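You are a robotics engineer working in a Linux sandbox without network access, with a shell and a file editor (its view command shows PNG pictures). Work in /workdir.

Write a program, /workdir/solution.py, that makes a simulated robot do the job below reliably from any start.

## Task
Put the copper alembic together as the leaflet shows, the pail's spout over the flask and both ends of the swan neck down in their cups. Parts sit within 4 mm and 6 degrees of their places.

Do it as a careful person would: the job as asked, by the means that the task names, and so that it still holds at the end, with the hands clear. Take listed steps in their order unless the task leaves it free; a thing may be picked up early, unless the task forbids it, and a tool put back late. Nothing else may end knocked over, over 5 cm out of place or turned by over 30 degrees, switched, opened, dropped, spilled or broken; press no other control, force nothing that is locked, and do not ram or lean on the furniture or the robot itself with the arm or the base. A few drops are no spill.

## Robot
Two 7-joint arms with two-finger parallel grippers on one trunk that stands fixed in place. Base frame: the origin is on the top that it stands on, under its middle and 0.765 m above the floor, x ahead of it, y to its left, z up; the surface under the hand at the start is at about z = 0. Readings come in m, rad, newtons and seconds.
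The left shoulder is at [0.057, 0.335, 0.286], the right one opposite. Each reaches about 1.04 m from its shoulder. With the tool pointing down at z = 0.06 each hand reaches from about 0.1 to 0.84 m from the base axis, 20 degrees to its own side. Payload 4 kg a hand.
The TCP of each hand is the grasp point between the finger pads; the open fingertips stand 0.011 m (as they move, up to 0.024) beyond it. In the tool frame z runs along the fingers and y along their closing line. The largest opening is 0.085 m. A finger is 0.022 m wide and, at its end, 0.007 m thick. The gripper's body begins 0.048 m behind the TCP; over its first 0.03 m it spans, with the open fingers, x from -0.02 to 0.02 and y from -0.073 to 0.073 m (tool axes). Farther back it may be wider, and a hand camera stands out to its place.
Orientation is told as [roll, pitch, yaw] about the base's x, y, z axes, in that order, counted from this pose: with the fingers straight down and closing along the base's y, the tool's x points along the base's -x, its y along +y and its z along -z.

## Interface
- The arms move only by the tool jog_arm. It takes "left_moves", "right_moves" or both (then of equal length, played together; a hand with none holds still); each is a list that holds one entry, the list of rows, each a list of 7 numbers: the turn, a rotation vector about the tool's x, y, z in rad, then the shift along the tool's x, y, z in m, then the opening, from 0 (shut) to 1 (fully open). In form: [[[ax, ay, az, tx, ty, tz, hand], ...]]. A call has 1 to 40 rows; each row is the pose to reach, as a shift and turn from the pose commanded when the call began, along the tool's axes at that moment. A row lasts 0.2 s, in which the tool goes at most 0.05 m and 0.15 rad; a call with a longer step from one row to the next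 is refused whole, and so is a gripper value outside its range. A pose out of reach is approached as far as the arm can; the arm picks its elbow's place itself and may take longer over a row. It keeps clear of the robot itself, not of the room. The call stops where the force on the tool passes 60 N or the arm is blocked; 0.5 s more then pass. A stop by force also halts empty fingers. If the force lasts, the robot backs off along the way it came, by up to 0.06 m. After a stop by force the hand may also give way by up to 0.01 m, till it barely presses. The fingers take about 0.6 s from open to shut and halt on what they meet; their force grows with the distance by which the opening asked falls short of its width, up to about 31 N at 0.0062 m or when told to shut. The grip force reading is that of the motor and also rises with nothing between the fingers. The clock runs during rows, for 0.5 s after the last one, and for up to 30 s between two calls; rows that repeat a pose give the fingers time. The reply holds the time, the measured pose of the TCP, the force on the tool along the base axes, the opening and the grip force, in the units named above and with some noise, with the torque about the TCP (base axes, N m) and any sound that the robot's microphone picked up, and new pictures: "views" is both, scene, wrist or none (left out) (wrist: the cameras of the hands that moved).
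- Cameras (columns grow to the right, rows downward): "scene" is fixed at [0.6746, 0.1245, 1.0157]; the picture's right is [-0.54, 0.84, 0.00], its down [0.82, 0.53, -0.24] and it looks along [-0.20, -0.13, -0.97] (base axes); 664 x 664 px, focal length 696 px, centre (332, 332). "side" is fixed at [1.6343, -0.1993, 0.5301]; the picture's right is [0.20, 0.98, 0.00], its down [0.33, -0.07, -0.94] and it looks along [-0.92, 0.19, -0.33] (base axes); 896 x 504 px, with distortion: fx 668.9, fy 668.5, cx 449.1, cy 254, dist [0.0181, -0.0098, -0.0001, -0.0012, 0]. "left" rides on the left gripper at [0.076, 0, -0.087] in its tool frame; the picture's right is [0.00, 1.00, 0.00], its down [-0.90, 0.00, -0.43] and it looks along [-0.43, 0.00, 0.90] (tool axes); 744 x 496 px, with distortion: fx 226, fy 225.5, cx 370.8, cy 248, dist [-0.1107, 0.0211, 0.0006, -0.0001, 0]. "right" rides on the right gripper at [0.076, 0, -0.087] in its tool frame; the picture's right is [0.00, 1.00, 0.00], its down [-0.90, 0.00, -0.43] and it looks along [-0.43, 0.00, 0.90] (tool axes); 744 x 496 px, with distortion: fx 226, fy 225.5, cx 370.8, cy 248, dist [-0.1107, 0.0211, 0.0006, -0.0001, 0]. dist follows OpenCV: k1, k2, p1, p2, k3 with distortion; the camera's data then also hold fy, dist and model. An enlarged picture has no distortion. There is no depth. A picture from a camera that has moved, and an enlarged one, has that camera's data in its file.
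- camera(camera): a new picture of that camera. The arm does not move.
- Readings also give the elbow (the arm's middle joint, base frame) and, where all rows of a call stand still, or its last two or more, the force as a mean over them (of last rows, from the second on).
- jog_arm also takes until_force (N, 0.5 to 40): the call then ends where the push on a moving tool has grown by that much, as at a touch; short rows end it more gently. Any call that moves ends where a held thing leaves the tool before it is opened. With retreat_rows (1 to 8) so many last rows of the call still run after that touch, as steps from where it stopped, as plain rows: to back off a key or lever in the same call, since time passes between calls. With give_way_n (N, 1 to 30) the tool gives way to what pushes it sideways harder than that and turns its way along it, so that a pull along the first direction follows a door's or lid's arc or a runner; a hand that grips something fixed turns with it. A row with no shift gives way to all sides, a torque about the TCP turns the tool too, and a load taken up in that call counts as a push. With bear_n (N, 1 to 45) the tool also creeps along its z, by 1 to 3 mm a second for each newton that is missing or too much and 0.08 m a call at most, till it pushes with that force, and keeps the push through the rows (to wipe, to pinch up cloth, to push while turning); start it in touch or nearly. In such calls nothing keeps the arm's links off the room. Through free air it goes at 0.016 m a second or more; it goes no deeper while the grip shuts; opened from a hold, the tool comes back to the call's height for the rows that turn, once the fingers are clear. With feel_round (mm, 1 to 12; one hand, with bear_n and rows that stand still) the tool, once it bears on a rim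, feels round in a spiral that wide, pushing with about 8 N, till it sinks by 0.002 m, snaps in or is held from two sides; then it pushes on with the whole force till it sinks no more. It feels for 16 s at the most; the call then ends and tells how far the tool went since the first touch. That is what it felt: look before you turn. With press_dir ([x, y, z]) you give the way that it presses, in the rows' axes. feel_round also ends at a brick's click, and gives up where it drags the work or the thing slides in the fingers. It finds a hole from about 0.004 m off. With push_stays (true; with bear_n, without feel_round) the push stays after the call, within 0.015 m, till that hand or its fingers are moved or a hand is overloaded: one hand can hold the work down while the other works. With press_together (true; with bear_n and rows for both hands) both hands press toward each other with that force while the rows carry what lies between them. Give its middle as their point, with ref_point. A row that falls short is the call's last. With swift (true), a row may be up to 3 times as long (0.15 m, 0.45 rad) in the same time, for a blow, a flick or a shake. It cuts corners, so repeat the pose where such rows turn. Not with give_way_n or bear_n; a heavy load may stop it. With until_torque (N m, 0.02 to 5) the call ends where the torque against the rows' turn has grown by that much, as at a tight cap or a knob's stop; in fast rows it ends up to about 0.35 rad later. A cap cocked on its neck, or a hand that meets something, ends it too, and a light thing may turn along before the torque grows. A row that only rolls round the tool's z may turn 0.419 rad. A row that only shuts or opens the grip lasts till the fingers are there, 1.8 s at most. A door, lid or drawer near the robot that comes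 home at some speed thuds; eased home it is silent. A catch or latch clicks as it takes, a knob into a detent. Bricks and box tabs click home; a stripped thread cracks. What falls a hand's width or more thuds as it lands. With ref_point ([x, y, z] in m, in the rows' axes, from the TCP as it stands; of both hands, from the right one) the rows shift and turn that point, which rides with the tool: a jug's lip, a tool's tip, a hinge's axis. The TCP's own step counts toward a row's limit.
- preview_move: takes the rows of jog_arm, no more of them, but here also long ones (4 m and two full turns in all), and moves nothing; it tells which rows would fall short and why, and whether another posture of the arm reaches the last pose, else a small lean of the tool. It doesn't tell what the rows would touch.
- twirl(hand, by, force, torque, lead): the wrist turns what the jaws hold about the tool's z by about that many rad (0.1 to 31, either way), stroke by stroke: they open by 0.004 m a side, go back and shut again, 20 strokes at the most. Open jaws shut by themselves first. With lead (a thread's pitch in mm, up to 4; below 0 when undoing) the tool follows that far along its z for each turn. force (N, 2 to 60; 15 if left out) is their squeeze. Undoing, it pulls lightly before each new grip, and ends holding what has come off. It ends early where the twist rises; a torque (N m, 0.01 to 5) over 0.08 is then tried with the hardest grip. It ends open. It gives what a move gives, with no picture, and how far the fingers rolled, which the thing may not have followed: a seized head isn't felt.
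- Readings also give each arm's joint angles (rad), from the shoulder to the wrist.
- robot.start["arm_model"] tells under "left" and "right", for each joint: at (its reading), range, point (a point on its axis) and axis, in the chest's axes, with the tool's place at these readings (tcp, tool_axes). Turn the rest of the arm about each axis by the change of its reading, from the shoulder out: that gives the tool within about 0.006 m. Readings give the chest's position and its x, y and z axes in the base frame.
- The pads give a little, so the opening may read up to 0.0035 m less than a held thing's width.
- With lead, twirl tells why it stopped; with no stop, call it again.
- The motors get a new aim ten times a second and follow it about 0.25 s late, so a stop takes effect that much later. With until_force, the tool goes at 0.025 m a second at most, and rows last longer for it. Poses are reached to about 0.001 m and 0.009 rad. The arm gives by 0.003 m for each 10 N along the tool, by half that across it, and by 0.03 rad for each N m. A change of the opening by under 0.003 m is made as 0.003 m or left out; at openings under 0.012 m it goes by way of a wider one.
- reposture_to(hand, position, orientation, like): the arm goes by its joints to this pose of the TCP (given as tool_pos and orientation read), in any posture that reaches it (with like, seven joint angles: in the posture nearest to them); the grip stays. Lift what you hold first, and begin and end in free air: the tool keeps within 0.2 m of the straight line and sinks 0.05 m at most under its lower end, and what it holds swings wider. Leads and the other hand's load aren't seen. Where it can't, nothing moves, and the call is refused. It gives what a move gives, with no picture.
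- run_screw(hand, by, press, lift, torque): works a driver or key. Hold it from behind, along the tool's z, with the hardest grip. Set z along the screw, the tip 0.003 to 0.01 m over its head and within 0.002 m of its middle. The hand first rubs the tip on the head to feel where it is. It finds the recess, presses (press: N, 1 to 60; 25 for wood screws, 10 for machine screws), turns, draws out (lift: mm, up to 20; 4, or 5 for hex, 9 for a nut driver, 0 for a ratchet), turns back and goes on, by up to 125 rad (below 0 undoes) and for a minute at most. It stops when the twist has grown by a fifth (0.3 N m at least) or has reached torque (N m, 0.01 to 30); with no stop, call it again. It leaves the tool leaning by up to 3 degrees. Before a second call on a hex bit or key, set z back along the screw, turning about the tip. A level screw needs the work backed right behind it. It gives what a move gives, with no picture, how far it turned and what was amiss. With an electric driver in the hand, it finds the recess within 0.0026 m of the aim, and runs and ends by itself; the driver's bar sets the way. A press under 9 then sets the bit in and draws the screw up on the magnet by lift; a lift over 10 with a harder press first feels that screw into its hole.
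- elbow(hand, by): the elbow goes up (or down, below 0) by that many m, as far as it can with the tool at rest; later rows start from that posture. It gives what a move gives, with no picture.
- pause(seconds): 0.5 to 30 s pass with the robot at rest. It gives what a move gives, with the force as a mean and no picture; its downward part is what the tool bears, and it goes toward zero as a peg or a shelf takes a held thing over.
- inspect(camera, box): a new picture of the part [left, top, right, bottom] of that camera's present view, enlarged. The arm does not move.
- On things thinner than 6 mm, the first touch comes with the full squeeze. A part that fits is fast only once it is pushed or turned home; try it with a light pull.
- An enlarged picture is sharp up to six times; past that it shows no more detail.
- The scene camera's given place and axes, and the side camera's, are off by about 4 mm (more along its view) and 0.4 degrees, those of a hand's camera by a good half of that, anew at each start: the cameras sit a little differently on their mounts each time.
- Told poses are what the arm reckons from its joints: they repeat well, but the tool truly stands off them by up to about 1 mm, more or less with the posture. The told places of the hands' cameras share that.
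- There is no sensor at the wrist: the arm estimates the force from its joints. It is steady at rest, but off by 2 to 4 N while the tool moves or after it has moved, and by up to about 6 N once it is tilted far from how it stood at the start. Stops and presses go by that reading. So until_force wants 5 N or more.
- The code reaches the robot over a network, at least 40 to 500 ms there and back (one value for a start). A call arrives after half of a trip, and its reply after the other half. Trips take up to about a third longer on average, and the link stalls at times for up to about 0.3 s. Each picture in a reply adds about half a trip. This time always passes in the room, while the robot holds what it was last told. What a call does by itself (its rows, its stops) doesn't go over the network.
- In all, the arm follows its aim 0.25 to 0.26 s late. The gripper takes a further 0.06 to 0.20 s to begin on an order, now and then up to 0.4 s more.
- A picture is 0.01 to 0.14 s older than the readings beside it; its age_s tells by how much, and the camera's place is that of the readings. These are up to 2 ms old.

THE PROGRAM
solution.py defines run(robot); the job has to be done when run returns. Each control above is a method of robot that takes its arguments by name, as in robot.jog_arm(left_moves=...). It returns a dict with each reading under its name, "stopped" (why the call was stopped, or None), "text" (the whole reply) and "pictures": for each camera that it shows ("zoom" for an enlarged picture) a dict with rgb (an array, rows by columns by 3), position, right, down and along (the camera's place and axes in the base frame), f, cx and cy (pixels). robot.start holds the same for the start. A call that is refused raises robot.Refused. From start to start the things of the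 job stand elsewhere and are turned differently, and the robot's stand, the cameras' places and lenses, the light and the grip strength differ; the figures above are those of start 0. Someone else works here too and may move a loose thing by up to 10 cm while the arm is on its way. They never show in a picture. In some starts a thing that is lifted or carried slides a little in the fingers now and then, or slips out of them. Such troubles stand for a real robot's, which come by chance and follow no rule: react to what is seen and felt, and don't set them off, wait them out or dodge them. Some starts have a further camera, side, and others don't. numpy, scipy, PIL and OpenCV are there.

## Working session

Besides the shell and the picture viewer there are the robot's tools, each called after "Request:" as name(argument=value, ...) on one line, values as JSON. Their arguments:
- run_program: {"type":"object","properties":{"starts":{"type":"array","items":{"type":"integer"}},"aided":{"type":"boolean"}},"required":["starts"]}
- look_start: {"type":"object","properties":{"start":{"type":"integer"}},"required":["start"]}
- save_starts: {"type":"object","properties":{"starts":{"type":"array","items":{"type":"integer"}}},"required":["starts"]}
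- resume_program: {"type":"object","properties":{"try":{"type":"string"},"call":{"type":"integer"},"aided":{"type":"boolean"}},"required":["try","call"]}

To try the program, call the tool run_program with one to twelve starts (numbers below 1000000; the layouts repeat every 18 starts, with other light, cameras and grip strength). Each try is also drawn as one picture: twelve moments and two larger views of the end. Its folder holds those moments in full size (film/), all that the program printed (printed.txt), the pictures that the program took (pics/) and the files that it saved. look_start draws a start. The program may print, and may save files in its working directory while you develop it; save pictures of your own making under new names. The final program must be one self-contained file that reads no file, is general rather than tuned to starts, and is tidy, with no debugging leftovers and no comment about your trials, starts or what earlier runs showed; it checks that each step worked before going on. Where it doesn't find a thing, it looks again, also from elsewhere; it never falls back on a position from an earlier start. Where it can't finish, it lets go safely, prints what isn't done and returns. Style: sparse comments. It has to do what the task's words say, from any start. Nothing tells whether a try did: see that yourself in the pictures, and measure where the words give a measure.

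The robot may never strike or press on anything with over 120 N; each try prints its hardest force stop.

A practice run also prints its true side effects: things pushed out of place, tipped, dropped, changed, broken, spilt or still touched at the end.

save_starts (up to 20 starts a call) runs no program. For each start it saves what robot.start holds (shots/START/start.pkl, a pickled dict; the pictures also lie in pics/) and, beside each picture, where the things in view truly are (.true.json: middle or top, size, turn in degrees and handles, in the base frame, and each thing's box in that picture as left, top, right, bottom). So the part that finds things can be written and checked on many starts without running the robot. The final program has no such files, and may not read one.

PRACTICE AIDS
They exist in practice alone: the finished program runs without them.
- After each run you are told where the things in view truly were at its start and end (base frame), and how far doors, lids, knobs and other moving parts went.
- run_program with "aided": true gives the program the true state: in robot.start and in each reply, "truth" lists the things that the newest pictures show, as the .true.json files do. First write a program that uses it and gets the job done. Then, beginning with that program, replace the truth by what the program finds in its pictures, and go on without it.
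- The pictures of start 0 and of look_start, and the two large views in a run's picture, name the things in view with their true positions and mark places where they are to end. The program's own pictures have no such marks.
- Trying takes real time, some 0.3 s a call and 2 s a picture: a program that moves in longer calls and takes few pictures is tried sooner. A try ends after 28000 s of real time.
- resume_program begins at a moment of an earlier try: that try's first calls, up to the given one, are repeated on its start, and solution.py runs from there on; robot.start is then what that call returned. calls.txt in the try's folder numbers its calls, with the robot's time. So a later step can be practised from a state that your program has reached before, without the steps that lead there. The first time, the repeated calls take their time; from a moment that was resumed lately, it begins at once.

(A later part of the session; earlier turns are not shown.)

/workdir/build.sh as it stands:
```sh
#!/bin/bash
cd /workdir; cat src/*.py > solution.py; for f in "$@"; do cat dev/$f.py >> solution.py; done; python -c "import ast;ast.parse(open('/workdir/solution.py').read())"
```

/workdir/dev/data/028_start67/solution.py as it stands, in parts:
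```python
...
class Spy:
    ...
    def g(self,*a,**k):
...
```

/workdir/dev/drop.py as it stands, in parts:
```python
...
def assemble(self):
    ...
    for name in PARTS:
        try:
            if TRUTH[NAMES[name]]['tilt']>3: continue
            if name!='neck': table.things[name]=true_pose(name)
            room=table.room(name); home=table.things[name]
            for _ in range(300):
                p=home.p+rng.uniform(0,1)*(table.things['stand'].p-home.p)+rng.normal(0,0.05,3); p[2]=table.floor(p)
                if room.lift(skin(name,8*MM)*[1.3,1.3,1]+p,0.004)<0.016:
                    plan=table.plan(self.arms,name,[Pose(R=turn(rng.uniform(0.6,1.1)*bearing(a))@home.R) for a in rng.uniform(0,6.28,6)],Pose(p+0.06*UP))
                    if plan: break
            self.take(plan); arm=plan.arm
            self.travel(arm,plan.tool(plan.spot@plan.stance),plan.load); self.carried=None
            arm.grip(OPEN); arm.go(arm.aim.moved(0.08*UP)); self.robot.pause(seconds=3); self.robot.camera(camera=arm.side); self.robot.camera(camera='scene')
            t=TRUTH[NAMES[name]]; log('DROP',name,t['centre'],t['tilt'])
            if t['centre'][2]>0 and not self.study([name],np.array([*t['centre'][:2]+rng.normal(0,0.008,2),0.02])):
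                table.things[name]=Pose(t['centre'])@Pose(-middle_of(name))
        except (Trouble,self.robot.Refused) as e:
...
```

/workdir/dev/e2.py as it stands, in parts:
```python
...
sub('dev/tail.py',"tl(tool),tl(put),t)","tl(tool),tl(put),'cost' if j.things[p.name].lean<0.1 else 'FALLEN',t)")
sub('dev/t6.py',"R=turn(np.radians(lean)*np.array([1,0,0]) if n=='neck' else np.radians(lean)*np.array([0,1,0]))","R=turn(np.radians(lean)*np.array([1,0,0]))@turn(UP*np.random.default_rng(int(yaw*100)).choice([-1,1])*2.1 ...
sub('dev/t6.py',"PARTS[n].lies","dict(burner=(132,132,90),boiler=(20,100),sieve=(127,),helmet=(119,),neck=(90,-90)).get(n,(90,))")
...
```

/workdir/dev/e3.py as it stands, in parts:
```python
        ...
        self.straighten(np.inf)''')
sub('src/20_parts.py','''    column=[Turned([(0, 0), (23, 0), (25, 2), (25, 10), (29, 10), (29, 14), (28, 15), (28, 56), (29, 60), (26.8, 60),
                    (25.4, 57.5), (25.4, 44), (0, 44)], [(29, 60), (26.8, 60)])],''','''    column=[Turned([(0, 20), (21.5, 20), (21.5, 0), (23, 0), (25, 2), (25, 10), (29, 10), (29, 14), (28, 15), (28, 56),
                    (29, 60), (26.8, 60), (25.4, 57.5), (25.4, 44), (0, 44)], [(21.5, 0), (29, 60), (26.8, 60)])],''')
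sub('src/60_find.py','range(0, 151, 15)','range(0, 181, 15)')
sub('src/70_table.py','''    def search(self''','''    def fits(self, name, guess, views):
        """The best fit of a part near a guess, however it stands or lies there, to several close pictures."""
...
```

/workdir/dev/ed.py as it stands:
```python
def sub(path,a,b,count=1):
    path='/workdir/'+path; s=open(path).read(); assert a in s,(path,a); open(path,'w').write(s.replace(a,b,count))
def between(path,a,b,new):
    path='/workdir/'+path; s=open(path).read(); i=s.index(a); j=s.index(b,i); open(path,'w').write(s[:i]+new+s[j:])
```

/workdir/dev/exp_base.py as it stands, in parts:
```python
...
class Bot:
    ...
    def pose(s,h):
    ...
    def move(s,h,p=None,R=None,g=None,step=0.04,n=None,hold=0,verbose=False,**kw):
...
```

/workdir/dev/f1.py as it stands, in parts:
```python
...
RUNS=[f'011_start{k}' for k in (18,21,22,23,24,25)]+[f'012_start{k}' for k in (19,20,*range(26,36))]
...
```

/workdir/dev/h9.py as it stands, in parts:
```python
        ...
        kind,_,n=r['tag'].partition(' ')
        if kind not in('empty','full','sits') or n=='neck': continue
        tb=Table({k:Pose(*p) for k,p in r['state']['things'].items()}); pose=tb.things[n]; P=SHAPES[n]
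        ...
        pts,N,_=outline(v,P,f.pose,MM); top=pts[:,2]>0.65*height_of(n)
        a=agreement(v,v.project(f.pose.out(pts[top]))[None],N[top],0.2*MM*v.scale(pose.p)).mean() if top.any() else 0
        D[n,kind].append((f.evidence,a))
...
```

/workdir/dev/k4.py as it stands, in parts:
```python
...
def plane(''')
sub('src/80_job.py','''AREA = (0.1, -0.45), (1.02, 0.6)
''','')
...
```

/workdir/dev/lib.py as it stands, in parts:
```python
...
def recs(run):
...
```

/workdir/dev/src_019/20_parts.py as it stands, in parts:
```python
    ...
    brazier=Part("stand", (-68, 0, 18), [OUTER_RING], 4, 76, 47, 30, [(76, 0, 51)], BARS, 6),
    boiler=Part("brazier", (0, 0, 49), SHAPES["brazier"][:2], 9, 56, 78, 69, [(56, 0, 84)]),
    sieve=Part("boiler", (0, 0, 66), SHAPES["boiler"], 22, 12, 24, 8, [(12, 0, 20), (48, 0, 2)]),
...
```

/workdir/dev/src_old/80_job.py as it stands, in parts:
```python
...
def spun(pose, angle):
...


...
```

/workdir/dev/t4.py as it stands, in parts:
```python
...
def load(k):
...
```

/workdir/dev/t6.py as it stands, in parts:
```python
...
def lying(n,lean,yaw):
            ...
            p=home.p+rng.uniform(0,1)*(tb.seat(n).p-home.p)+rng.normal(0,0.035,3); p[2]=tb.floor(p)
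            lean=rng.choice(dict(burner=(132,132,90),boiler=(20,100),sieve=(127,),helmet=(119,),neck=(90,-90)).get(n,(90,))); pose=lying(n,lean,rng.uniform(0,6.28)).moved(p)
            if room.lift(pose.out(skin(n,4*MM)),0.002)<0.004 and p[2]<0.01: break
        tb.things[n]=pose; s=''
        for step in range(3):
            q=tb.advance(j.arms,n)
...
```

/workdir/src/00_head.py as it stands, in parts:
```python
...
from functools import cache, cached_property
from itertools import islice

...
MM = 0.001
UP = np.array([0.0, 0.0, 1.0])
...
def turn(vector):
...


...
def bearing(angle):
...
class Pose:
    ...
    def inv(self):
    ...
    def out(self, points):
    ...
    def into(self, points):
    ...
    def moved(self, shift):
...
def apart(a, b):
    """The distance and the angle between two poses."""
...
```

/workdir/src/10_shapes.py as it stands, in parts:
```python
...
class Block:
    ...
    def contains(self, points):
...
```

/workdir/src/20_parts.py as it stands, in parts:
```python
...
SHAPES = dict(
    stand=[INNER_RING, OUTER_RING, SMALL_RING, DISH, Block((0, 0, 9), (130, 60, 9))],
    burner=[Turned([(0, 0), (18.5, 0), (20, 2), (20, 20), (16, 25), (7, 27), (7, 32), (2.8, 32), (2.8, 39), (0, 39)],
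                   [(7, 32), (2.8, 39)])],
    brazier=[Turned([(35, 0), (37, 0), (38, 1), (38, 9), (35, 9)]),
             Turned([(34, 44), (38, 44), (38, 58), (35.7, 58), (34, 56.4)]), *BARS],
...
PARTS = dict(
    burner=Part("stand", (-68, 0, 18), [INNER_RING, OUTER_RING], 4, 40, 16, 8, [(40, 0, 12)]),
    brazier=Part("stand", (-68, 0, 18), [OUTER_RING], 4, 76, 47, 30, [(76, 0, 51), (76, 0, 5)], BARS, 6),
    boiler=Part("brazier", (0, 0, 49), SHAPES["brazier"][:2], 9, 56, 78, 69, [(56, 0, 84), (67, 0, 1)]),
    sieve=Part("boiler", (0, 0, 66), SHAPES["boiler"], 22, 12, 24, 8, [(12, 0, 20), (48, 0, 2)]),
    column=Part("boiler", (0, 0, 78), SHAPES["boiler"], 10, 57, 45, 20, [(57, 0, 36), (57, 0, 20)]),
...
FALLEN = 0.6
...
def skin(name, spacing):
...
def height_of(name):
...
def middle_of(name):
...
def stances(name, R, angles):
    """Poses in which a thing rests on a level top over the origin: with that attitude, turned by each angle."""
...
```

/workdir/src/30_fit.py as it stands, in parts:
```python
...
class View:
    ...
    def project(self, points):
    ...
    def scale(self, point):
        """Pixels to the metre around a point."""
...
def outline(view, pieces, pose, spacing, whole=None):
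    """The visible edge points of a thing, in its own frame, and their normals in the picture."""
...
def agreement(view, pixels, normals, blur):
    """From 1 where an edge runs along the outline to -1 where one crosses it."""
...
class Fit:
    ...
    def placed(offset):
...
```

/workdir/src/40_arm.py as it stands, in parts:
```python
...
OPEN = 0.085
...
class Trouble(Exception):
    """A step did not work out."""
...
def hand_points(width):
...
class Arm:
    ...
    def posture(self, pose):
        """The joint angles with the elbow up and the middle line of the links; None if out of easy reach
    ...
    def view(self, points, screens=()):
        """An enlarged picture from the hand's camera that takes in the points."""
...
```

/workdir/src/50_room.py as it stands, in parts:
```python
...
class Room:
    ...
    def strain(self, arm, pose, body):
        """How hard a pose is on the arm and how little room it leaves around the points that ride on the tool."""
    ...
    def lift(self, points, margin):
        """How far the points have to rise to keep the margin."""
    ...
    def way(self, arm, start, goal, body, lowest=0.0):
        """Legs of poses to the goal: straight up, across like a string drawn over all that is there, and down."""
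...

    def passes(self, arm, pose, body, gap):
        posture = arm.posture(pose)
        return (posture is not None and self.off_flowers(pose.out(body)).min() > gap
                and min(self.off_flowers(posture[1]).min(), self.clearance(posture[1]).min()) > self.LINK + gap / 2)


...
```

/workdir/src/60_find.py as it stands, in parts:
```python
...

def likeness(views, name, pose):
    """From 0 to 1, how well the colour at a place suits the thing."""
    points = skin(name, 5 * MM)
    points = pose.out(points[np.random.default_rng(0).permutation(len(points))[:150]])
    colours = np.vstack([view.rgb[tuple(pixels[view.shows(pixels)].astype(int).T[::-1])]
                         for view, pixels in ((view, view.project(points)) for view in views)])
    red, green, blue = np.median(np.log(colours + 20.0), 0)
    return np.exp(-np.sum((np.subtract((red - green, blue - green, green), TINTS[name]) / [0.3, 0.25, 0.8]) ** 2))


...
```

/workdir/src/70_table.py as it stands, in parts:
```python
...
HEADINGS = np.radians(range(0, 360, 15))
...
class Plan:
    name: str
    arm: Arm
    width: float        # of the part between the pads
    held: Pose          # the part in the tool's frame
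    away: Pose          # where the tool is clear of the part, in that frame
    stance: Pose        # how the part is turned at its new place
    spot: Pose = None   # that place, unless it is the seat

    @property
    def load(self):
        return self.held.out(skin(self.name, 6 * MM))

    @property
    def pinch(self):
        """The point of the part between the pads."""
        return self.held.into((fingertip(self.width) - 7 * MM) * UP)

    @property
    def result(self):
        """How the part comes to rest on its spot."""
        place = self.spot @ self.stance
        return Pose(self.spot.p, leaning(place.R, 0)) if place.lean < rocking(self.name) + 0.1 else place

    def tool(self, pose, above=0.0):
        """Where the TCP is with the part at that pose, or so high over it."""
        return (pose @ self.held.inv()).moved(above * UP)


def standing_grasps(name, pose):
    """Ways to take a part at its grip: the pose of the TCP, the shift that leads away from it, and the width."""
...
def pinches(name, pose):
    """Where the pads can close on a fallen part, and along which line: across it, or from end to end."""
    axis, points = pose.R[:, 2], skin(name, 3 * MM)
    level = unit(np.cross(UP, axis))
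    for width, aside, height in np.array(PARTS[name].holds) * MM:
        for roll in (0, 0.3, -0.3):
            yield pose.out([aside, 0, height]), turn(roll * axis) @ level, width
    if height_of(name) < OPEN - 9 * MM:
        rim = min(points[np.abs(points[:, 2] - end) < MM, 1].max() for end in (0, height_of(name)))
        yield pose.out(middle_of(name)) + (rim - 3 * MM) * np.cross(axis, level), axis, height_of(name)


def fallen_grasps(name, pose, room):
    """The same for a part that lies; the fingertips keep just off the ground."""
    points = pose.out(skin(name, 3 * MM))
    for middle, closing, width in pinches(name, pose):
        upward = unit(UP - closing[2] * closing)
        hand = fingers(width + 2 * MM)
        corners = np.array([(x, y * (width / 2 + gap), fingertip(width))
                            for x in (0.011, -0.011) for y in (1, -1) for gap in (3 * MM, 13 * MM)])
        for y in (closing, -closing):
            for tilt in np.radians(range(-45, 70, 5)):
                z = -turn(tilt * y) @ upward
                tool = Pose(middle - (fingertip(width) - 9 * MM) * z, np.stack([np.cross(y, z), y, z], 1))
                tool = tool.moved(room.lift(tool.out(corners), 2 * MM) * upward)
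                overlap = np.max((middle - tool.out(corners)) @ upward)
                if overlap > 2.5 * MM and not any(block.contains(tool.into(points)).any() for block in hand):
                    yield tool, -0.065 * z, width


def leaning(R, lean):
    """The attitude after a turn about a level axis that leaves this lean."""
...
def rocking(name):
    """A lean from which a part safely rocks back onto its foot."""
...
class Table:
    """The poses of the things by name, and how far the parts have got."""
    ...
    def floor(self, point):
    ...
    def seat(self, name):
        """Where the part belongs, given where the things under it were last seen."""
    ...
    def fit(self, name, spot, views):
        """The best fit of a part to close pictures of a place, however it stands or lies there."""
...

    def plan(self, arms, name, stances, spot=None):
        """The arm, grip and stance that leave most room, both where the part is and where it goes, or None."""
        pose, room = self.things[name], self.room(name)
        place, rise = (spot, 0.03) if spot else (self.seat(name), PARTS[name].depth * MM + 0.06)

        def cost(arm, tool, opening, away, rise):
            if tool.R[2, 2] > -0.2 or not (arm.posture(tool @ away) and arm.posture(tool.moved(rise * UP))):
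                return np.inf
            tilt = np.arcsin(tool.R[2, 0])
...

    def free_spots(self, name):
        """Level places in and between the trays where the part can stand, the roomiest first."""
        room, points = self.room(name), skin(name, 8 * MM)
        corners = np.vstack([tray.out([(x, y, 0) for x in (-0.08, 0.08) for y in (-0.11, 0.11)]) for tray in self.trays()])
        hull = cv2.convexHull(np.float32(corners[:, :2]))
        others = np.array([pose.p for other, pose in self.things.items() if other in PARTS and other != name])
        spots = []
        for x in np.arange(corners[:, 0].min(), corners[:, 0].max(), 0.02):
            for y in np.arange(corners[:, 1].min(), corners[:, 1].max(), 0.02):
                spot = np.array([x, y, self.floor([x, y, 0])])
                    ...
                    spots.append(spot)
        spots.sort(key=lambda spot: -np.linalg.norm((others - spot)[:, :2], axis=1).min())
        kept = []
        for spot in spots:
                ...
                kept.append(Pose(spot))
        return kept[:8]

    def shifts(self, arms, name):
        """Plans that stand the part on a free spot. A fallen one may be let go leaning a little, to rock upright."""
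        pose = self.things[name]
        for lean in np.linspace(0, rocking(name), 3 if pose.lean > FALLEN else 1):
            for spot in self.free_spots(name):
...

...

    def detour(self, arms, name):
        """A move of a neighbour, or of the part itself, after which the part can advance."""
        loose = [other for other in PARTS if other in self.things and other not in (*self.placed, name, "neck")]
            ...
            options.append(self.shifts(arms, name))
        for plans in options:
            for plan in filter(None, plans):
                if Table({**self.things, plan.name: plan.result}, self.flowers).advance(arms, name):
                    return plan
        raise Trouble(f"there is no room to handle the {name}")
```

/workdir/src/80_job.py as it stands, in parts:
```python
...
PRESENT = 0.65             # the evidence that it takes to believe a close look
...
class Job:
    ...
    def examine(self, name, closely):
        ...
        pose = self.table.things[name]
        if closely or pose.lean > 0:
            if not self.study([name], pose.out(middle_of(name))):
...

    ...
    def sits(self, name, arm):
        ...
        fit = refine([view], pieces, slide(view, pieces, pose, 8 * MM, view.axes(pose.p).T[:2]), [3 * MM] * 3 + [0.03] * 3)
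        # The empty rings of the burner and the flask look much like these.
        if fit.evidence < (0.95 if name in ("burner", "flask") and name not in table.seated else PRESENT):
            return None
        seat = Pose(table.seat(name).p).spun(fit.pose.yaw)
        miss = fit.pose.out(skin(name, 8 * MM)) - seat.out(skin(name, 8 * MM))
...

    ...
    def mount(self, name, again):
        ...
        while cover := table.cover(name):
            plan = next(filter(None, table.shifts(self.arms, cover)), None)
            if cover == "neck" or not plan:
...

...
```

```bash
cd /workdir && python - <<'E'
import sys; sys.path.insert(0,'dev')
from ed import *
f='src/80_job.py'
between(f,'        # The empty rings','            return None\n','''        points, normals, _ = outline(view, pieces, fit.pose, MM)
        top = points[:, 2] > 0.65 * height_of(name)   # its foot looks much like the empty socket
        if fit.evidence < PRESENT or not top.any() or agreement(
                view, view.project(fit.pose.out(points[top]))[None], normals[top], 0.7).mean() < 0.26:
''')
sub(f,'if closely or pose.lean > 0:','if closely or pose.lean > 0.01:')
E
cat dev/t4.py; ls runs/*/recs.pkl | cut -d/ -f2 | tr '\n' ' '; cd dev; sed -i "s/ or n=='neck': continue/: continue/; s/N\[top\],0.2\*MM\*v.scale(pose.p))/N[top],0.7)/" h9.py;  OMP_NUM_THREADS=1 python h9.py 028_start67 028_start68 028_start69 | grep "neck\|brazier\|sieve"
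```

```text
from lib import *
import time
def load(k):
    class Rb: start=pickle.load(open(f'/workdir/shots/{k}/start.pkl','rb'))
    return Job(Rb)
from f1 import RUNS
def layout(i):
    run=RUNS[i]; T=pickle.load(open(f'/workdir/runs/{run}/recs.pkl','rb'))[-1]['truth']; k=int(run[-2:])%18; j=load(0); tb=j.table
    tb.things.update({n:Pose(*p) for n,p in pickle.load(open(f'/workdir/dev/furn{k}.pkl','rb')).items()})
    tb.things.update({n:true_pose(T,n) for n in PARTS}); tb.things['rack']=tb.things['neck']; tb.flowers=np.array(T['flower bunch']['centre'][:2])
    return k,j,tb
def tilt(p): return np.degrees(np.arcsin(p.R[2,0]))
if __name__=='__main__':
  for i in range(int(sys.argv[1]),int(sys.argv[2])):
    k,j,tb=layout(i); t=time.time(); out=[]
    for n in PARTS:
        p=tb.advance(j.arms,n)
        if p is None:
            try:
                q=tb.detour(j.arms,n); out.append(f'DETOUR {q.name} {np.round(q.spot.p*1e3)}'); tb.things[q.name]=q.spot@q.stance; p=tb.advance(j.arms,n)
            except Trouble as e: out.append(n+' NONE')
        if p: out.append(f"{n[:3]} {p.arm.side[0]}{tilt(p.tool(tb.things[n])):.0f}")
        tb.things[n]=tb.seat(n); tb.seated.add(n); tb.placed.add(n)
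    print(k,'|'.join(out),'%.0f'%(time.time()-t),flush=True)
004_start12 005_start12 008_start9 009_start9 013_start13 013_start2 013_start4 013_start9 015_start11 015_start13 015_start36 015_start9 016_start13 016_start36 016_start37 016_start38 016_start39 016_start40 017_start13 017_start38 017_start39 018_start41 018_start42 018_start43 018_start44 018_start45 018_start46 018_start47 018_start48 019_start49 019_start50 019_start51 019_start52 019_start53 019_start54 020_start55 020_start56 020_start57 020_start58 020_start59 020_start60 022_start56 023_start61 023_start62 023_start63 023_start64 024_start61 025_start41 027_start65 028_start67 028_start68 028_start69 brazier empty 40/8 37/12 38/9 35/17 33/16 36/9 42/14 44/14 45/20
brazier full 109/49 121/50 114/50 93/40 97/42 109/48 99/43 103/44 103/46
brazier sits 110/51 107/46 123/51
sieve empty 54/8 58/7 47/11 33/8 40/9 39/10 46/7 53/6 55/7
sieve full 149/52 138/46 157/56 138/44 141/41 149/51 146/40 143/41 146/48
sieve sits 150/44 142/44 145/38
neck empty 19/9 19/7 23/6 25/3 22/4 21/3 28/11 30/15 31/14
neck full 105/38 109/39 105/39 99/47 100/48 101/48 95/43 95/46 95/44
neck sits 106/39 101/48 95/44
```

```bash
cd /workdir && python - <<'E'
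import sys; sys.path.insert(0,'dev')
from ed import *
f='src/80_job.py'
between(f,'        points, normals, _ = outline(view, pieces, fit.pose, MM)','            return None\n','''        if fit.evidence < PRESENT or not top_shows(view, name, fit.pose):
''')
sub('src/60_find.py','def likeness(','''def top_shows(view, name, pose):
    """Whether the top of a part is there. Its foot tells little, as it looks much like the empty socket."""
    points, normals, _ = outline(view, SHAPES[name], pose, MM)
    top, blur = points[:, 2] > 0.65 * height_of(name), max(0.7, 0.2 * MM * view.scale(pose.p))
    return top.any() and agreement(view, view.project(pose.out(points[top]))[None], normals[top], blur).mean() > 0.25


def likeness(''')
import pickle,glob
L={}
for f in sorted(glob.glob('runs/0[12]*/recs.pkl')):
    k=int(f.split('/')[1].split('start')[1])%18
    if f<'runs/016' or f[5:8] in('021','022','024','025'): continue
    for r in pickle.load(open(f,'rb')):
        if r['tag'].startswith('take burner'):
            st=r['state']
            if len(st['things'])==15: L[k]=(st['things'],st['flowers'])
            break
print(sorted(L)); pickle.dump(L,open('dev/layouts.pkl','wb'))
between('dev/t4.py','from f1 import RUNS','def tilt','''LAY=pickle.load(open('/workdir/dev/layouts.pkl','rb'))
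def layout(k):
    j=load(0); tb=j.table; tb.things={n:Pose(*p) for n,p in LAY[k][0].items()}; tb.flowers=LAY[k][1]
    return k,j,tb
''')
sub('dev/t6.py',"dict(burner=(132,132,90),boiler=(20,100),sieve=(127,),helmet=(119,),neck=(90,-90)).get(n,(90,))","dict(burner=(132,132,90),boiler=(20,100,179.9),sieve=(127,),helmet=(119,),neck=(90,-90),brazier=(90,179.9),column=(90,179.9),pail=(90,179.9)).get(n,(90,))")
E
cd dev; export OMP_NUM_THREADS=1; (timeout 570 python t6.py 0 9 >/tmp/a.txt 2>&1 & timeout 570 python t6.py 9 18 > /tmp/b.txt 2>&1; wait); cat /tmp/a.txt /tmp/b.txt | cut -c1-420
```

```text
[0, 1, 2, 3, 4, 5, 6, 7, 8, 9, 10, 11, 12, 13, 14, 15, 16, 17]
0 bur90 w40l35>-36~|bra90.0 w76r-40>50|boi179.9 NONE|sie127 w12l-40>59~|col179.9 D(col)w57r10>76~|hel119 D(hel)w20l55>-64|fla90 w36l-5>72~|pai179.9 D(pai)w59r-19>70|coi90 w51l-20>70|nec90 D(nec)w10l60>-30 270
9 bur132 w40l-30>64~|bra90.0 w76l-29>60|boi179.9 NONE|sie127 w48r-20>51~|col179.9 D(col)w57l-35>55|hel119 w60l61>-55|fla90 w36l-20>70|pai90.0 w59l-14>75|coi90 w20l14>-75|nec90 w10r-40>50 140
10 bur132 w40l-35>59~|bra90.0 w76r-14>75|boi100.0 w56l47>-50|sie127 D(sie)w48l-15>56~|col179.9 NONE|hel119 w60l65>-54|fla90 w36l-35>55|pai90.0 w59l-35>55|coi90 w20l-19>70|nec90 w10r-45>45 259
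```

```bash
cd /workdir && python - <<'E'
import sys; sys.path.insert(0,'dev')
from ed import *
sub('src/20_parts.py','[(56, 0, 84), (67, 0, 1)]','[(56, 0, 84)]')
f='src/70_table.py'
between(f,'    def plan(self','    def free_spots','''    def plans(self, arms, name, goals):
        """For each goal that can be had, a spot (None for the seat) with a choice of stances:
        the arm, grip and stance that leave most room, both where the part is and there."""
        pose, room = self.things[name], self.room(name)

        def cost(arm, tool, opening, away, rise):
            if tool.R[2, 2] > -0.2 or not (arm.posture(tool @ away) and arm.posture(tool.moved(rise * UP))):
                return np.inf
            tilt = np.arcsin(tool.R[2, 0])
            return room.strain(arm, tool, hand_points(min(opening, OPEN))) + 0.5 * tilt ** 2 - 0.15 * min(tilt, 0)

        def passable(plan, tool, there, rise):
            try:
                room.way(plan.arm, plan.arm.rest, tool @ plan.away, hand_points(OPEN))
                room.way(plan.arm, tool, there.moved(rise * UP), np.vstack([hand_points(plan.width), plan.load]))
                room.way(plan.arm, there @ plan.away, plan.arm.rest, hand_points(OPEN))
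                return True
            except NoWay:
                return False

        grasps = fallen_grasps(name, pose, room) if pose.lean > FALLEN else standing_grasps(name, pose)
        picks = [(cost(arm, tool, width + 12 * MM, Pose(away @ tool.R), 0.07) - 0.5 * arm.sign * pose.p[1], tool,
                  Plan(name, arm, width, tool.inv() @ pose, Pose(away @ tool.R)))
                 for tool, away, width in grasps for arm in arms]
        picks.sort(key=lambda pick: pick[0])
        for spot, choice in goals:
            place, rise = (spot, 0.03) if spot else (self.seat(name), PARTS[name].depth * MM + 0.06)
            best, least = None, np.inf
            for first, tool, plan in picks:
                for stance in choice if first < least else ():
                    there = plan.tool(place @ stance)
                    total = first + 0.05 * apart(tool, there)[1]
                    if total < least:
                        total += cost(plan.arm, there, plan.width + 7 * MM, plan.away, rise)
                    if total < least and (pose.lean < FALLEN or passable(plan, tool, there, rise)):
                        best, least = replace(plan, stance=stance, spot=spot), total
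            if best:
                yield best

''')
sub(f,'    stance: Pose        # how','    stance: Pose = None # how')
between(f,'        for lean in np.linspace(0, rocking','    def detour','''        leans, spots = np.linspace(0, rocking(name), 3 if pose.lean > FALLEN else 1), self.free_spots(name)
        yield from self.plans(arms, name, ((spot, stances(name, leaning(pose.R, lean), HEADINGS))
                                           for lean in leans for spot in spots))

    def turns(self, arms, name):
        """Plans that lay a fallen part down elsewhere, turned another way; on its side if it stands on its head."""
        pose, room, points = self.things[name], self.room(name), skin(name, 8 * MM)
        ways = stances(name, pose.R if pose.lean < 2.8 else leaning(pose.R, np.pi / 2), HEADINGS[::3])
        yield from self.plans(arms, name, ((spot, [way]) for spot in self.free_spots(name) for way in ways
                                           if room.lift((spot @ way).out(points), 0.01) < 0.012
                                           and apart(spot @ way, pose)[0] > 0.02))

    def advance(self, arms, name):
        """The plan that seats a part, or first stands it up; None if there is no room for that."""
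        if name != "neck" and self.things[name].lean > FALLEN:
            return next(self.shifts(arms, name), None)
        ways = [Pose().spun(angle) for angle in np.linspace(0, 2 * np.pi, PARTS[name].ways, False)]
        return next(self.plans(arms, name, [(None, ways)]), None)

''')
sub(f,'for plan in filter(None, plans):','for plan in plans:')
sub('src/80_job.py','next(filter(None, table.shifts(self.arms, cover)), None)','next(table.shifts(self.arms, cover), None)')
between(f,'    name: str','    @property','''    name: str
    arm: Arm
    width: float          # of the part between the pads
    held: Pose            # the part in the tool's frame
    away: Pose            # where the tool is clear of the part, in that frame
    stance: Pose = None   # how the part is turned at its new place
    spot: Pose = None     # that place, unless it is the seat

''')
sub('dev/drop.py',"plan=table.plan(self.arms,name,[Pose(R=turn(rng.uniform(0.6,1.1)*bearing(a))@home.R) for a in rng.uniform(0,6.28,6)],Pose(p+0.06*UP))","plan=next(table.plans(self.arms,name,[(Pose(p+0.06*UP),[Pose(R=turn(rng.uniform(0.6,1.1)*bearing(a))@home.R) for a in rng.uniform(0,6.28,6)])]),None)")
E
cat > dev/t7.py <<'E'
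from t4 import *
run,n=sys.argv[1:3]
R=[r for r in pickle.load(open(f'/workdir/runs/{run}/recs.pkl','rb')) if n in r['state']['things'] and r['call']<=int((sys.argv[3:] or [1e9])[0])]; st=R[-1]['state']
j=load(0); tb=j.table; tb.things={k:Pose(*p) for k,p in st['things'].items()}; tb.flowers=st['flowers']
for k in PARTS:
    if k==n: break
    tb.placed.add(k); tb.seated.add(k)
p=tb.things[n]; S=tb.things['stand']; print('in stand frame',S.into(p.out(middle_of(n)))*1e3,'axis',p.R[:,2]@S.R,'lean',np.degrees(p.lean))
t=time.time(); q=tb.advance(j.arms,n)
if not q:
    try: q=tb.detour(j.arms,n); print('detour',q.name)
    except Trouble as e: print(e)
if q: print(q.arm.side,q.width,tilt(q.tool(tb.things[q.name])))
print(time.time()-t)
E
cd dev; export OMP_NUM_THREADS=1; python t7.py 020_start60 helmet; python t7.py 020_start57 brazier; sed -i 's/boiler=(20,100,179.9)/boiler=(20,100)/' t6.py; (timeout 500 python t6.py 0 9 >/tmp/a.txt 2>&1 & timeout 500 python t6.py 9 18 > /tmp/b.txt 2>&1; wait); cat /tmp/a.txt /tmp/b.txt | grep -o "^[0-9]*\|[a-z0-9.]* NONE\| [0-9]*$\|^{.*" | tr '\n' ' '
```

```text
in stand frame [-147.29   -8.91   30.65] axis [ 0.12  0.63 -0.76] lean 139.80924671921775
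there is no room to handle the helmet
9.256884813308716
in stand frame [  63.31 -132.92   26.9 ] axis [ 0. -0. -1.] lean 179.7078627916242
detour brazier
left 0.076 -39.99994542354474
5.230503082275391
0  39 1 bra179.9 NONE  57 2  40 3 col179.9 NONE  62 4  39 5 bra179.9 NONE col179.9 NONE pai179.9 NONE 90 NONE  82 6  38 7 boi100 NONE pai179.9 NONE  138 9  17 10 col179.9 NONE  28 11 pai179.9 NONE  126 12  19 13 bur132 NONE bra179.9 NONE col179.9 NONE fla90 NONE 90 NONE  107 14  28 15 pai179.9 NONE  96 
```

```bash
cd /workdir && python - <<'E'
import sys; sys.path.insert(0,'dev')
from ed import *
f='src/70_table.py'
sub(f,'''        for roll in (0, 0.3, -0.3):
            yield pose.out([aside, 0, height]), turn(roll * axis) @ level, width
''','''        for closing in (turn(roll * axis) @ level for roll in np.radians(range(-90, 90, 18))):
            if abs(closing[2]) < 0.65:
                yield pose.out([aside, 0, height]), closing, width
''')
sub(f,'+ 0.5 * tilt ** 2 - 0.15 * min(tilt, 0)','+ slant')
sub(f,'''            tilt = np.arcsin(tool.R[2, 0])
''','''            tilt, roll = np.arcsin(tool.R[2, :2])
            slant = 0.5 * tilt ** 2 - 0.15 * min(tilt, 0) + 4 * roll ** 4
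''')
between(f,'''        for plans in options:''','''        raise Trouble(f"there is no room''','''        anyhow = None
        for plan in chain(*options):
            if Table({**self.things, plan.name: plan.result}, self.flowers).advance(arms, name):
                return plan
            anyhow = anyhow or plan
        if anyhow:
            return anyhow
''')
sub('src/00_head.py','import islice','import chain, islice')
sub(f,'''after which the part can advance."""''','''after which the part can advance; else any such move."""''')
E
cd dev; export OMP_NUM_THREADS=1; python t7.py 020_start60 helmet; sed -i 's/for step in range(3)/kind="long"\n        for step in range(5)/' t6.py; (timeout 540 python t6.py 0 9 >/tmp/a.txt 2>&1 & timeout 540 python t6.py 9 18 > /tmp/b.txt 2>&1; wait); cat /tmp/a.txt /tmp/b.txt | grep -o "^[0-9]*\|[a-z0-9.]* NONE\|[a-z0-9.-]* D(...)D[^|]*\| [0-9]*$\|^{.*" | tr '\n' ' '
```

```text
in stand frame [-147.29   -8.91   30.65] axis [ 0.12  0.63 -0.76] lean 139.80924671921775
detour coil
right 0.02 29.99999999908949
27.922374486923218
0  68 9  39 
```

```bash
cd /workdir/dev; export OMP_NUM_THREADS=1; cat > p6.py <<'E'
import cProfile,pstats,signal,sys,runpy
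def stop(*a): raise KeyboardInterrupt
signal.signal(signal.SIGALRM,stop); signal.alarm(150)
pr=cProfile.Profile(); pr.enable()
try: runpy.run_path('t6.py',run_name='__main__')
except KeyboardInterrupt:
    import traceback; tb=sys.exc_info()[2]
    while tb:
        if tb.tb_frame.f_code.co_name=='<module>' and 'lean' in tb.tb_frame.f_globals: g=tb.tb_frame.f_globals; print(g['n'],g['lean'],g['s'],g['pose'].p)
        tb=tb.tb_next
pr.disable(); pstats.Stats(pr).sort_stats('cumtime').print_stats(22)
E
python p6.py 1 2 | cut -c1-130 | grep -v "^$" | grep -v runpy
```

```text
brazier 179.9  [ 0.77 -0.08  0.07]
         100074577 function calls (100058175 primitive calls) in 149.974 seconds
   Ordered by: cumulative time
   List reduced from 2366 to 22 due to restriction <22>
   ncalls  tottime  percall  cumtime  percall filename:lineno(function)
    403/2    0.059    0.000  149.998   74.999 {built-in method builtins.exec}
        1    0.004    0.004  149.996  149.996 t6.py:1(<module>)
       41    6.193    0.151  144.866    3.533 <string>:1207(plans)
       38    0.030    0.001  142.601    3.753 <string>:1266(shifts)
      100    0.000    0.000  140.679    1.407 {built-in method builtins.next}
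       19    0.002    0.000  140.679    7.404 <string>:1281(advance)
        2    0.001    0.001  133.654   66.827 <string>:1288(detour)
  2183821   13.625    0.000   52.559    0.000 <string>:74(apart)
  2183743    5.309    0.000   30.277    0.000 <string>:1044(tool)
  4437014   10.546    0.000   26.602    0.000 <string>:44(__matmul__)
    12501    0.629    0.000   24.043    0.002 <string>:1074(fallen_grasps)
    42003    0.098    0.000   20.115    0.000 {built-in method builtins.any}
   169140    0.265    0.000   19.526    0.000 <string>:1088(<genexpr>)
   153430    3.405    0.000   14.431    0.000 <string>:206(contains)
  2206346    1.149    0.000   13.899    0.000 <string>:1212(cost)
  4484303   11.840    0.000   12.564    0.000 <string>:50(out)
  2759247   12.272    0.000   12.272    0.000 {method 'reduce' of 'numpy.ufunc' objects}
```

```bash
cd /workdir && python - <<'E'
import sys; sys.path.insert(0,'dev')
from ed import *
f='src/70_table.py'
sub(f,'''                for stance in choice if first < least else ():
''','''                if first >= least or plan.tool(place @ choice[0]).R[2, 2] > -0.2:
                    continue
                for stance in choice:
''')
sub(f,'if tool.R[2, 2] > -0.2 or not (arm','if not (arm')
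sub(f,'''                overlap = np.max((middle - tool.out(corners)) @ upward)
                if overlap > 2.5 * MM and not any(block.contains(tool.into(points)).any() for block in hand):''','''                overlap, inside = np.max((middle - tool.out(corners)) @ upward), tool.into(points)
                if overlap > 2.5 * MM and not any(block.contains(inside).any() for block in hand):''')
sub(f,'''        picks.sort(key=lambda pick: pick[0])
''','''        picks = sorted((pick for pick in picks if pick[0] < np.inf), key=lambda pick: pick[0])
''')
sub(f,'''            anyhow = anyhow or plan
''','''            anyhow = anyhow or (plan.name == name and plan)
''')
sub(f,'; else any such move.','; else any move of the part.')
E
cd dev; export OMP_NUM_THREADS=1;  (timeout 570 python t6.py 0 9 >/tmp/a.txt 2>&1 & timeout 570 python t6.py 9 18 > /tmp/b.txt 2>&1; wait); cat /tmp/a.txt /tmp/b.txt | grep -o "^[0-9]*\|[a-z0-9.]* NONE\|[a-z0-9.-]* D(...)D[^|]*\| [0-9]*$\|^{.*" | tr '\n' ' '
```

```text
0  56 1 bra179.9 NONE  95 2  67 3 col179.9 NONE  101 4  41 5 bra179.9 NONE col179.9 NONE pai179.9 NONE 90 NONE  136 6  22 9  27 10 col179.9 NONE  84 
```

```bash
cd /workdir/dev; export OMP_NUM_THREADS=1; cat > t8.py <<'E'
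from t6 import *
def setup(i,want):
    k,j,tb=layout(i); rng=np.random.default_rng(i)
    for n in PARTS:
        home=tb.things[n]; room=tb.room(n)
        for _ in range(200):
            p=home.p+rng.uniform(0,1)*(tb.seat(n).p-home.p)+rng.normal(0,0.035,3); p[2]=tb.floor(p)
            lean=rng.choice(dict(burner=(132,132,90),boiler=(20,100),sieve=(127,),helmet=(119,),neck=(90,-90),brazier=(90,179.9),column=(90,179.9),pail=(90,179.9)).get(n,(90,))); pose=lying(n,lean,rng.uniform(0,6.28)).moved(p)
            if room.lift(pose.out(skin(n,4*MM)),0.002)<0.004 and p[2]<0.01: break
        tb.things[n]=pose
        if n==want: return j,tb
        tb.things[n]=tb.seat(n); tb.seated.add(n); tb.placed.add(n)
if __name__=='__main__':
  for a in sys.argv[1:]:
    i,n=a.split(':'); j,tb=setup(int(i),n); pose=tb.things[n]; room=tb.room(n)
    G=list(fallen_grasps(n,pose,room)); ok=[(arm.side[0],round(tilt(t))) for t,aw,w in G for arm in j.arms if room.strain(arm,t,hand_points(min(w+0.012,OPEN)))<np.inf]
    print(a,np.round(pose.p*1e3),'grasps',len(G),sorted({round(tilt(t)) for t,_,_ in G})[::3],'ok',sorted({t for _,t in ok}),'spots',[tuple(int(x) for x in s.p[:2]*1e3) for s in tb.free_spots(n)])
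E
python t8.py 1:brazier 3:column 5:brazier 5:column 5:pail 5:coil 10:column
```

```text
1:brazier [775. -84.  66.] grasps 680 [-45, -30, -15, 0, 15, 30, 45, 60] ok [-45, -40, -35, -30, -25, -20, -15, -10, 10, 15, 20, 25, 30, 35, 40, 45, 50, 55, 60, 65] spots [(604, 123), (544, 63), (784, -96), (604, 63), (544, 123), (384, 163), (384, 243), (604, 3)]
3:column [ 530. -218.   60.] grasps 920 [-45, -30, -15, 0, 15, 30, 45, 60] ok [-40, -35, -30, -25, -20, -15, -10, -5, 0, 5, 10, 15, 20, 25, 30, 35] spots [(608, 125), (648, 85), (848, -114), (568, 165), (548, 105), (808, -154), (788, -74), (648, 25)]
5:brazier [808. -41.  66.] grasps 612 [-45, -30, -15, 0, 15, 30, 45, 60] ok [-45, -40, -35, -30, -25, -20, 15, 20, 25, 30, 35, 40, 45, 50, 55, 60, 65] spots [(560, 118), (600, 178), (600, 78), (640, 38), (640, 138), (680, -1), (820, -61), (440, 198)]
5:column [ 761. -216.   68.] grasps 920 [-45, -30, -15, 0, 15, 30, 45, 60] ok [-45, -40, -35, -30, -25, -20, -15, -10, -5, 5, 10, 15, 20, 25, 30, 35, 40, 45, 50, 55] spots [(660, 138), (700, 98), (740, 58), (900, -121), (600, 138), (860, -81), (540, 118), (820, -41)]
5:pail [523. 242.  83.] grasps 521 [-45, -30, -15, 0, 15, 30, 45, 60] ok [-45, -40, -35, -30, -25, -20, -15, -10, -5, 0, 5, 10, 15, 20, 25, 30, 35, 40, 45, 50, 55, 60, 65] spots [(900, -121), (860, -161), (860, -81), (820, -201), (780, -241), (820, -41), (820, -121), (660, 138)]
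5:coil [495. 120.  25.] grasps 394 [-45, -38, -31, -25, -19, -14, -8, 0, 8, 14, 19, 25, 31, 38, 44, 50, 60] ok [-42, -38, -35, -33, -31, -30, -28, -24, -20, -19, -16, -15, -14, -12, -10, -8, -5, -4, 0, 4, 5, 8, 10, 12, 14, 15, 16, 19, 20, 24, 28, 30, 31, 33, 35, 38, 42, 47] spots [(900, -141), (860, -181), (860, -101), (820, -221), (780, -261), (820, -141), (820, -41), (780, -181)]
10:column [ 724. -204.   68.] grasps 693 [-45, -30, -15, 0, 15, 30, 45, 60] ok [-40, -35, -30, -25, -20, -15, -10, -5, 0, 5, 10, 15, 20, 25, 30, 35, 40, 45] spots [(660, 151), (700, 111), (740, 71), (620, 191), (900, -108), (620, 111), (860, -68), (660, 71)]
```

```bash
cd /workdir && python - <<'E'
import sys; sys.path.insert(0,'dev')
from ed import *
f='src/70_table.py'
between(f,'        spots.sort(key','    def shifts','''        spots.sort(key=lambda spot: 0.1 * np.linalg.norm(spot - self.things[name].p)
                   - min(np.linalg.norm((others - spot)[:, :2], axis=1).min(), 0.16))
        kept = []
        for spot in spots:
            if all(np.linalg.norm(spot - other.p) > 0.075 for other in kept):
                kept.append(Pose(spot))
        return kept

''')
between(f,'''        ways = stances(name, pose.R if pose.lean < 2.8''','    def advance','''        if pose.lean < 2.8:
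            choices = [[way] for way in stances(name, pose.R, HEADINGS[::3])]
        else:
            choices = [stances(name, turn([np.pi / 2, 0, 0]) @ turn(spin * UP), HEADINGS[::2]) for spin in HEADINGS]
        goals = ((spot, [way for way in choice if room.lift((spot @ way).out(points), 0.01) < 0.012])
                 for spot in self.free_spots(name) for choice in choices if apart(spot @ choice[0], pose)[0] > 0.02)
        yield from self.plans(arms, name, (goal for goal in goals if goal[1]))

''')
sub(f,'for plan in chain(*options):','for plan in (plan for plans in options for plan in islice(plans, 24)):')
sub('src/00_head.py','import chain, islice','import islice')
E
cd dev; export OMP_NUM_THREADS=1;  (timeout 1500 python t6.py 0 9 >/tmp/a.txt 2>&1 & timeout 1500 python t6.py 9 18 > /tmp/b.txt 2>&1; wait); cat /tmp/a.txt /tmp/b.txt | grep -o "^[0-9]*\|[a-z0-9.]* NONE\|[a-z0-9.-]* D(...)D[^|]*\| [0-9]*$\|^{.*" | tr '\n' ' '
```

```text
Still running in the background as job /tmp/bash_jobs.1000/bcbda156e967 (pid 2657).
```

```bash
cat /tmp/bash_jobs.1000/bcbda156e967/stdout | cut -c1-2500
```

```text
0  36 1  41 2  46 3  34 4  43 5 90 NONE  56 6  16 7  47 8  98 {'burner': {'direct': 7, 'detour': 2}, 'brazier': {'direct': 4, 'detour': 5}, 'boiler': {'direct': 8, 'detour': 1}, 'sieve': {'direct': 7, 'detour': 2}, 'column': {'detour': 5, 'direct': 4}, 'helmet': {'detour': 8, 'direct': 1}, 'flask': {'direct': 8, 'detour': 1}, 'pail': {'detour': 7, 'direct': 2}, 'coil': {'direct': 9}, 'neck': {'detour': 5, 'direct': 3, 'none': 1}} 9  24 10  35 11 col90.0 NONE  1208 12  33 13 fla90 NONE 90 NONE  72 14  30 15  34 16  30 17  22 {'burner': {'direct': 6, 'detour': 3}, 'brazier': {'direct': 8, 'detour': 1}, 'boiler': {'direct': 9}, 'sieve': {'direct': 8, 'detour': 1}, 'column':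 {'detour': 6, 'none': 1, 'direct': 2}, 'helmet': {'direct': 4, 'detour': 5}, 'flask': {'direct': 7, 'none': 1, 'detour': 1}, 'pail': {'direct': 6, 'detour': 3}, 'coil': {'direct': 9}, 'neck': {'direct': 4, 'detour': 4, 'none': 1}} 
```

```bash
cd /workdir/dev; export OMP_NUM_THREADS=1; cat > t9.py <<'E'
from t8 import *
for a in sys.argv[1:]:
    i,n=a.split(':'); j,tb=setup(int(i),n); pose=tb.things[n]; room=tb.room(n); S=tb.things['stand']
    G=list(fallen_grasps(n,pose,room)); ok=[(arm,t,aw) for t,aw,w in G for arm in j.arms if room.strain(arm,t,hand_points(min(w+0.012,OPEN)))<np.inf]
    def way(arm,t,aw):
        try: room.way(arm,arm.rest,t.moved(aw),hand_points(OPEN)); return 1
        except NoWay: return 0
    m=pose.out(middle_of(n))
    print(a,np.round(m*1e3),'stand frame',np.round(S.into(m)*1e3),'axis',pose.R[:,2]@S.R,'leaflet frame',np.round(tb.things['leaflet'].into(m)*1e3),'flowers %.0f'%(np.linalg.norm(m[:2]-tb.flowers)*1e3),'grasps',len(G),'ok',len(ok),'ways',sum(way(*o) for o in ok[:40]))
E
python t9.py 5:neck 11:column 13:flask 13:neck
```

```text
5:neck [351.  92.   8.] stand frame [206.  21.   8.] axis [-0.09 -1.   -0.  ] leaflet frame [ 245. -175.    7.] flowers 603 grasps 44 ok 0 ways 0
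11:column [575. -99.  29.] stand frame [-178.   35.   29.] axis [ 1.   -0.09  0.  ] leaflet frame [-199. -156.   29.] flowers 222 grasps 390 ok 4 ways 0
13:flask [362. 235.  26.] stand frame [202. -28.  26.] axis [0.92 0.4  0.  ] leaflet frame [ 186. -230.   26.] flowers 603 grasps 81 ok 0 ways 0
13:neck [416. 178.   8.] stand frame [123. -25.   8.] axis [-0.61 -0.79 -0.  ] leaflet frame [ 106. -229.    7.] flowers 529 grasps 0 ok 0 ways 0
```

```bash
cd /workdir && python - <<'E'
import sys; sys.path.insert(0,'dev')
from ed import *
f='src/70_table.py'
between(f,'        def passable(plan','        grasps = fallen','''        @cache
        def open_to(arm, tool, away):
            return room.has_way(arm, arm.rest, tool @ away, hand_points(OPEN))

        def passable(plan, tool, there, rise):
            return (open_to(plan.arm, tool, plan.away) and open_to(plan.arm, there, plan.away)
                    and room.has_way(plan.arm, tool, there.moved(rise * UP), np.vstack([hand_points(plan.width), plan.load])))

''')
sub('src/50_room.py','''    def passes(''','''    def has_way(self, arm, start, goal, body):
        try:
            return bool(self.way(arm, start, goal, body))
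        except NoWay:
            return False

    def passes(''')
E
cd dev; export OMP_NUM_THREADS=1;  (timeout 500 python t4.py 0 9 >/tmp/a.txt 2>&1 & timeout 500 python t4.py 9 18 > /tmp/b.txt 2>&1; wait); cat /tmp/a.txt /tmp/b.txt | grep "DETOUR\|NONE\|Error"; cd ..; ./build.sh tail slip
```

```text
(no output)
```

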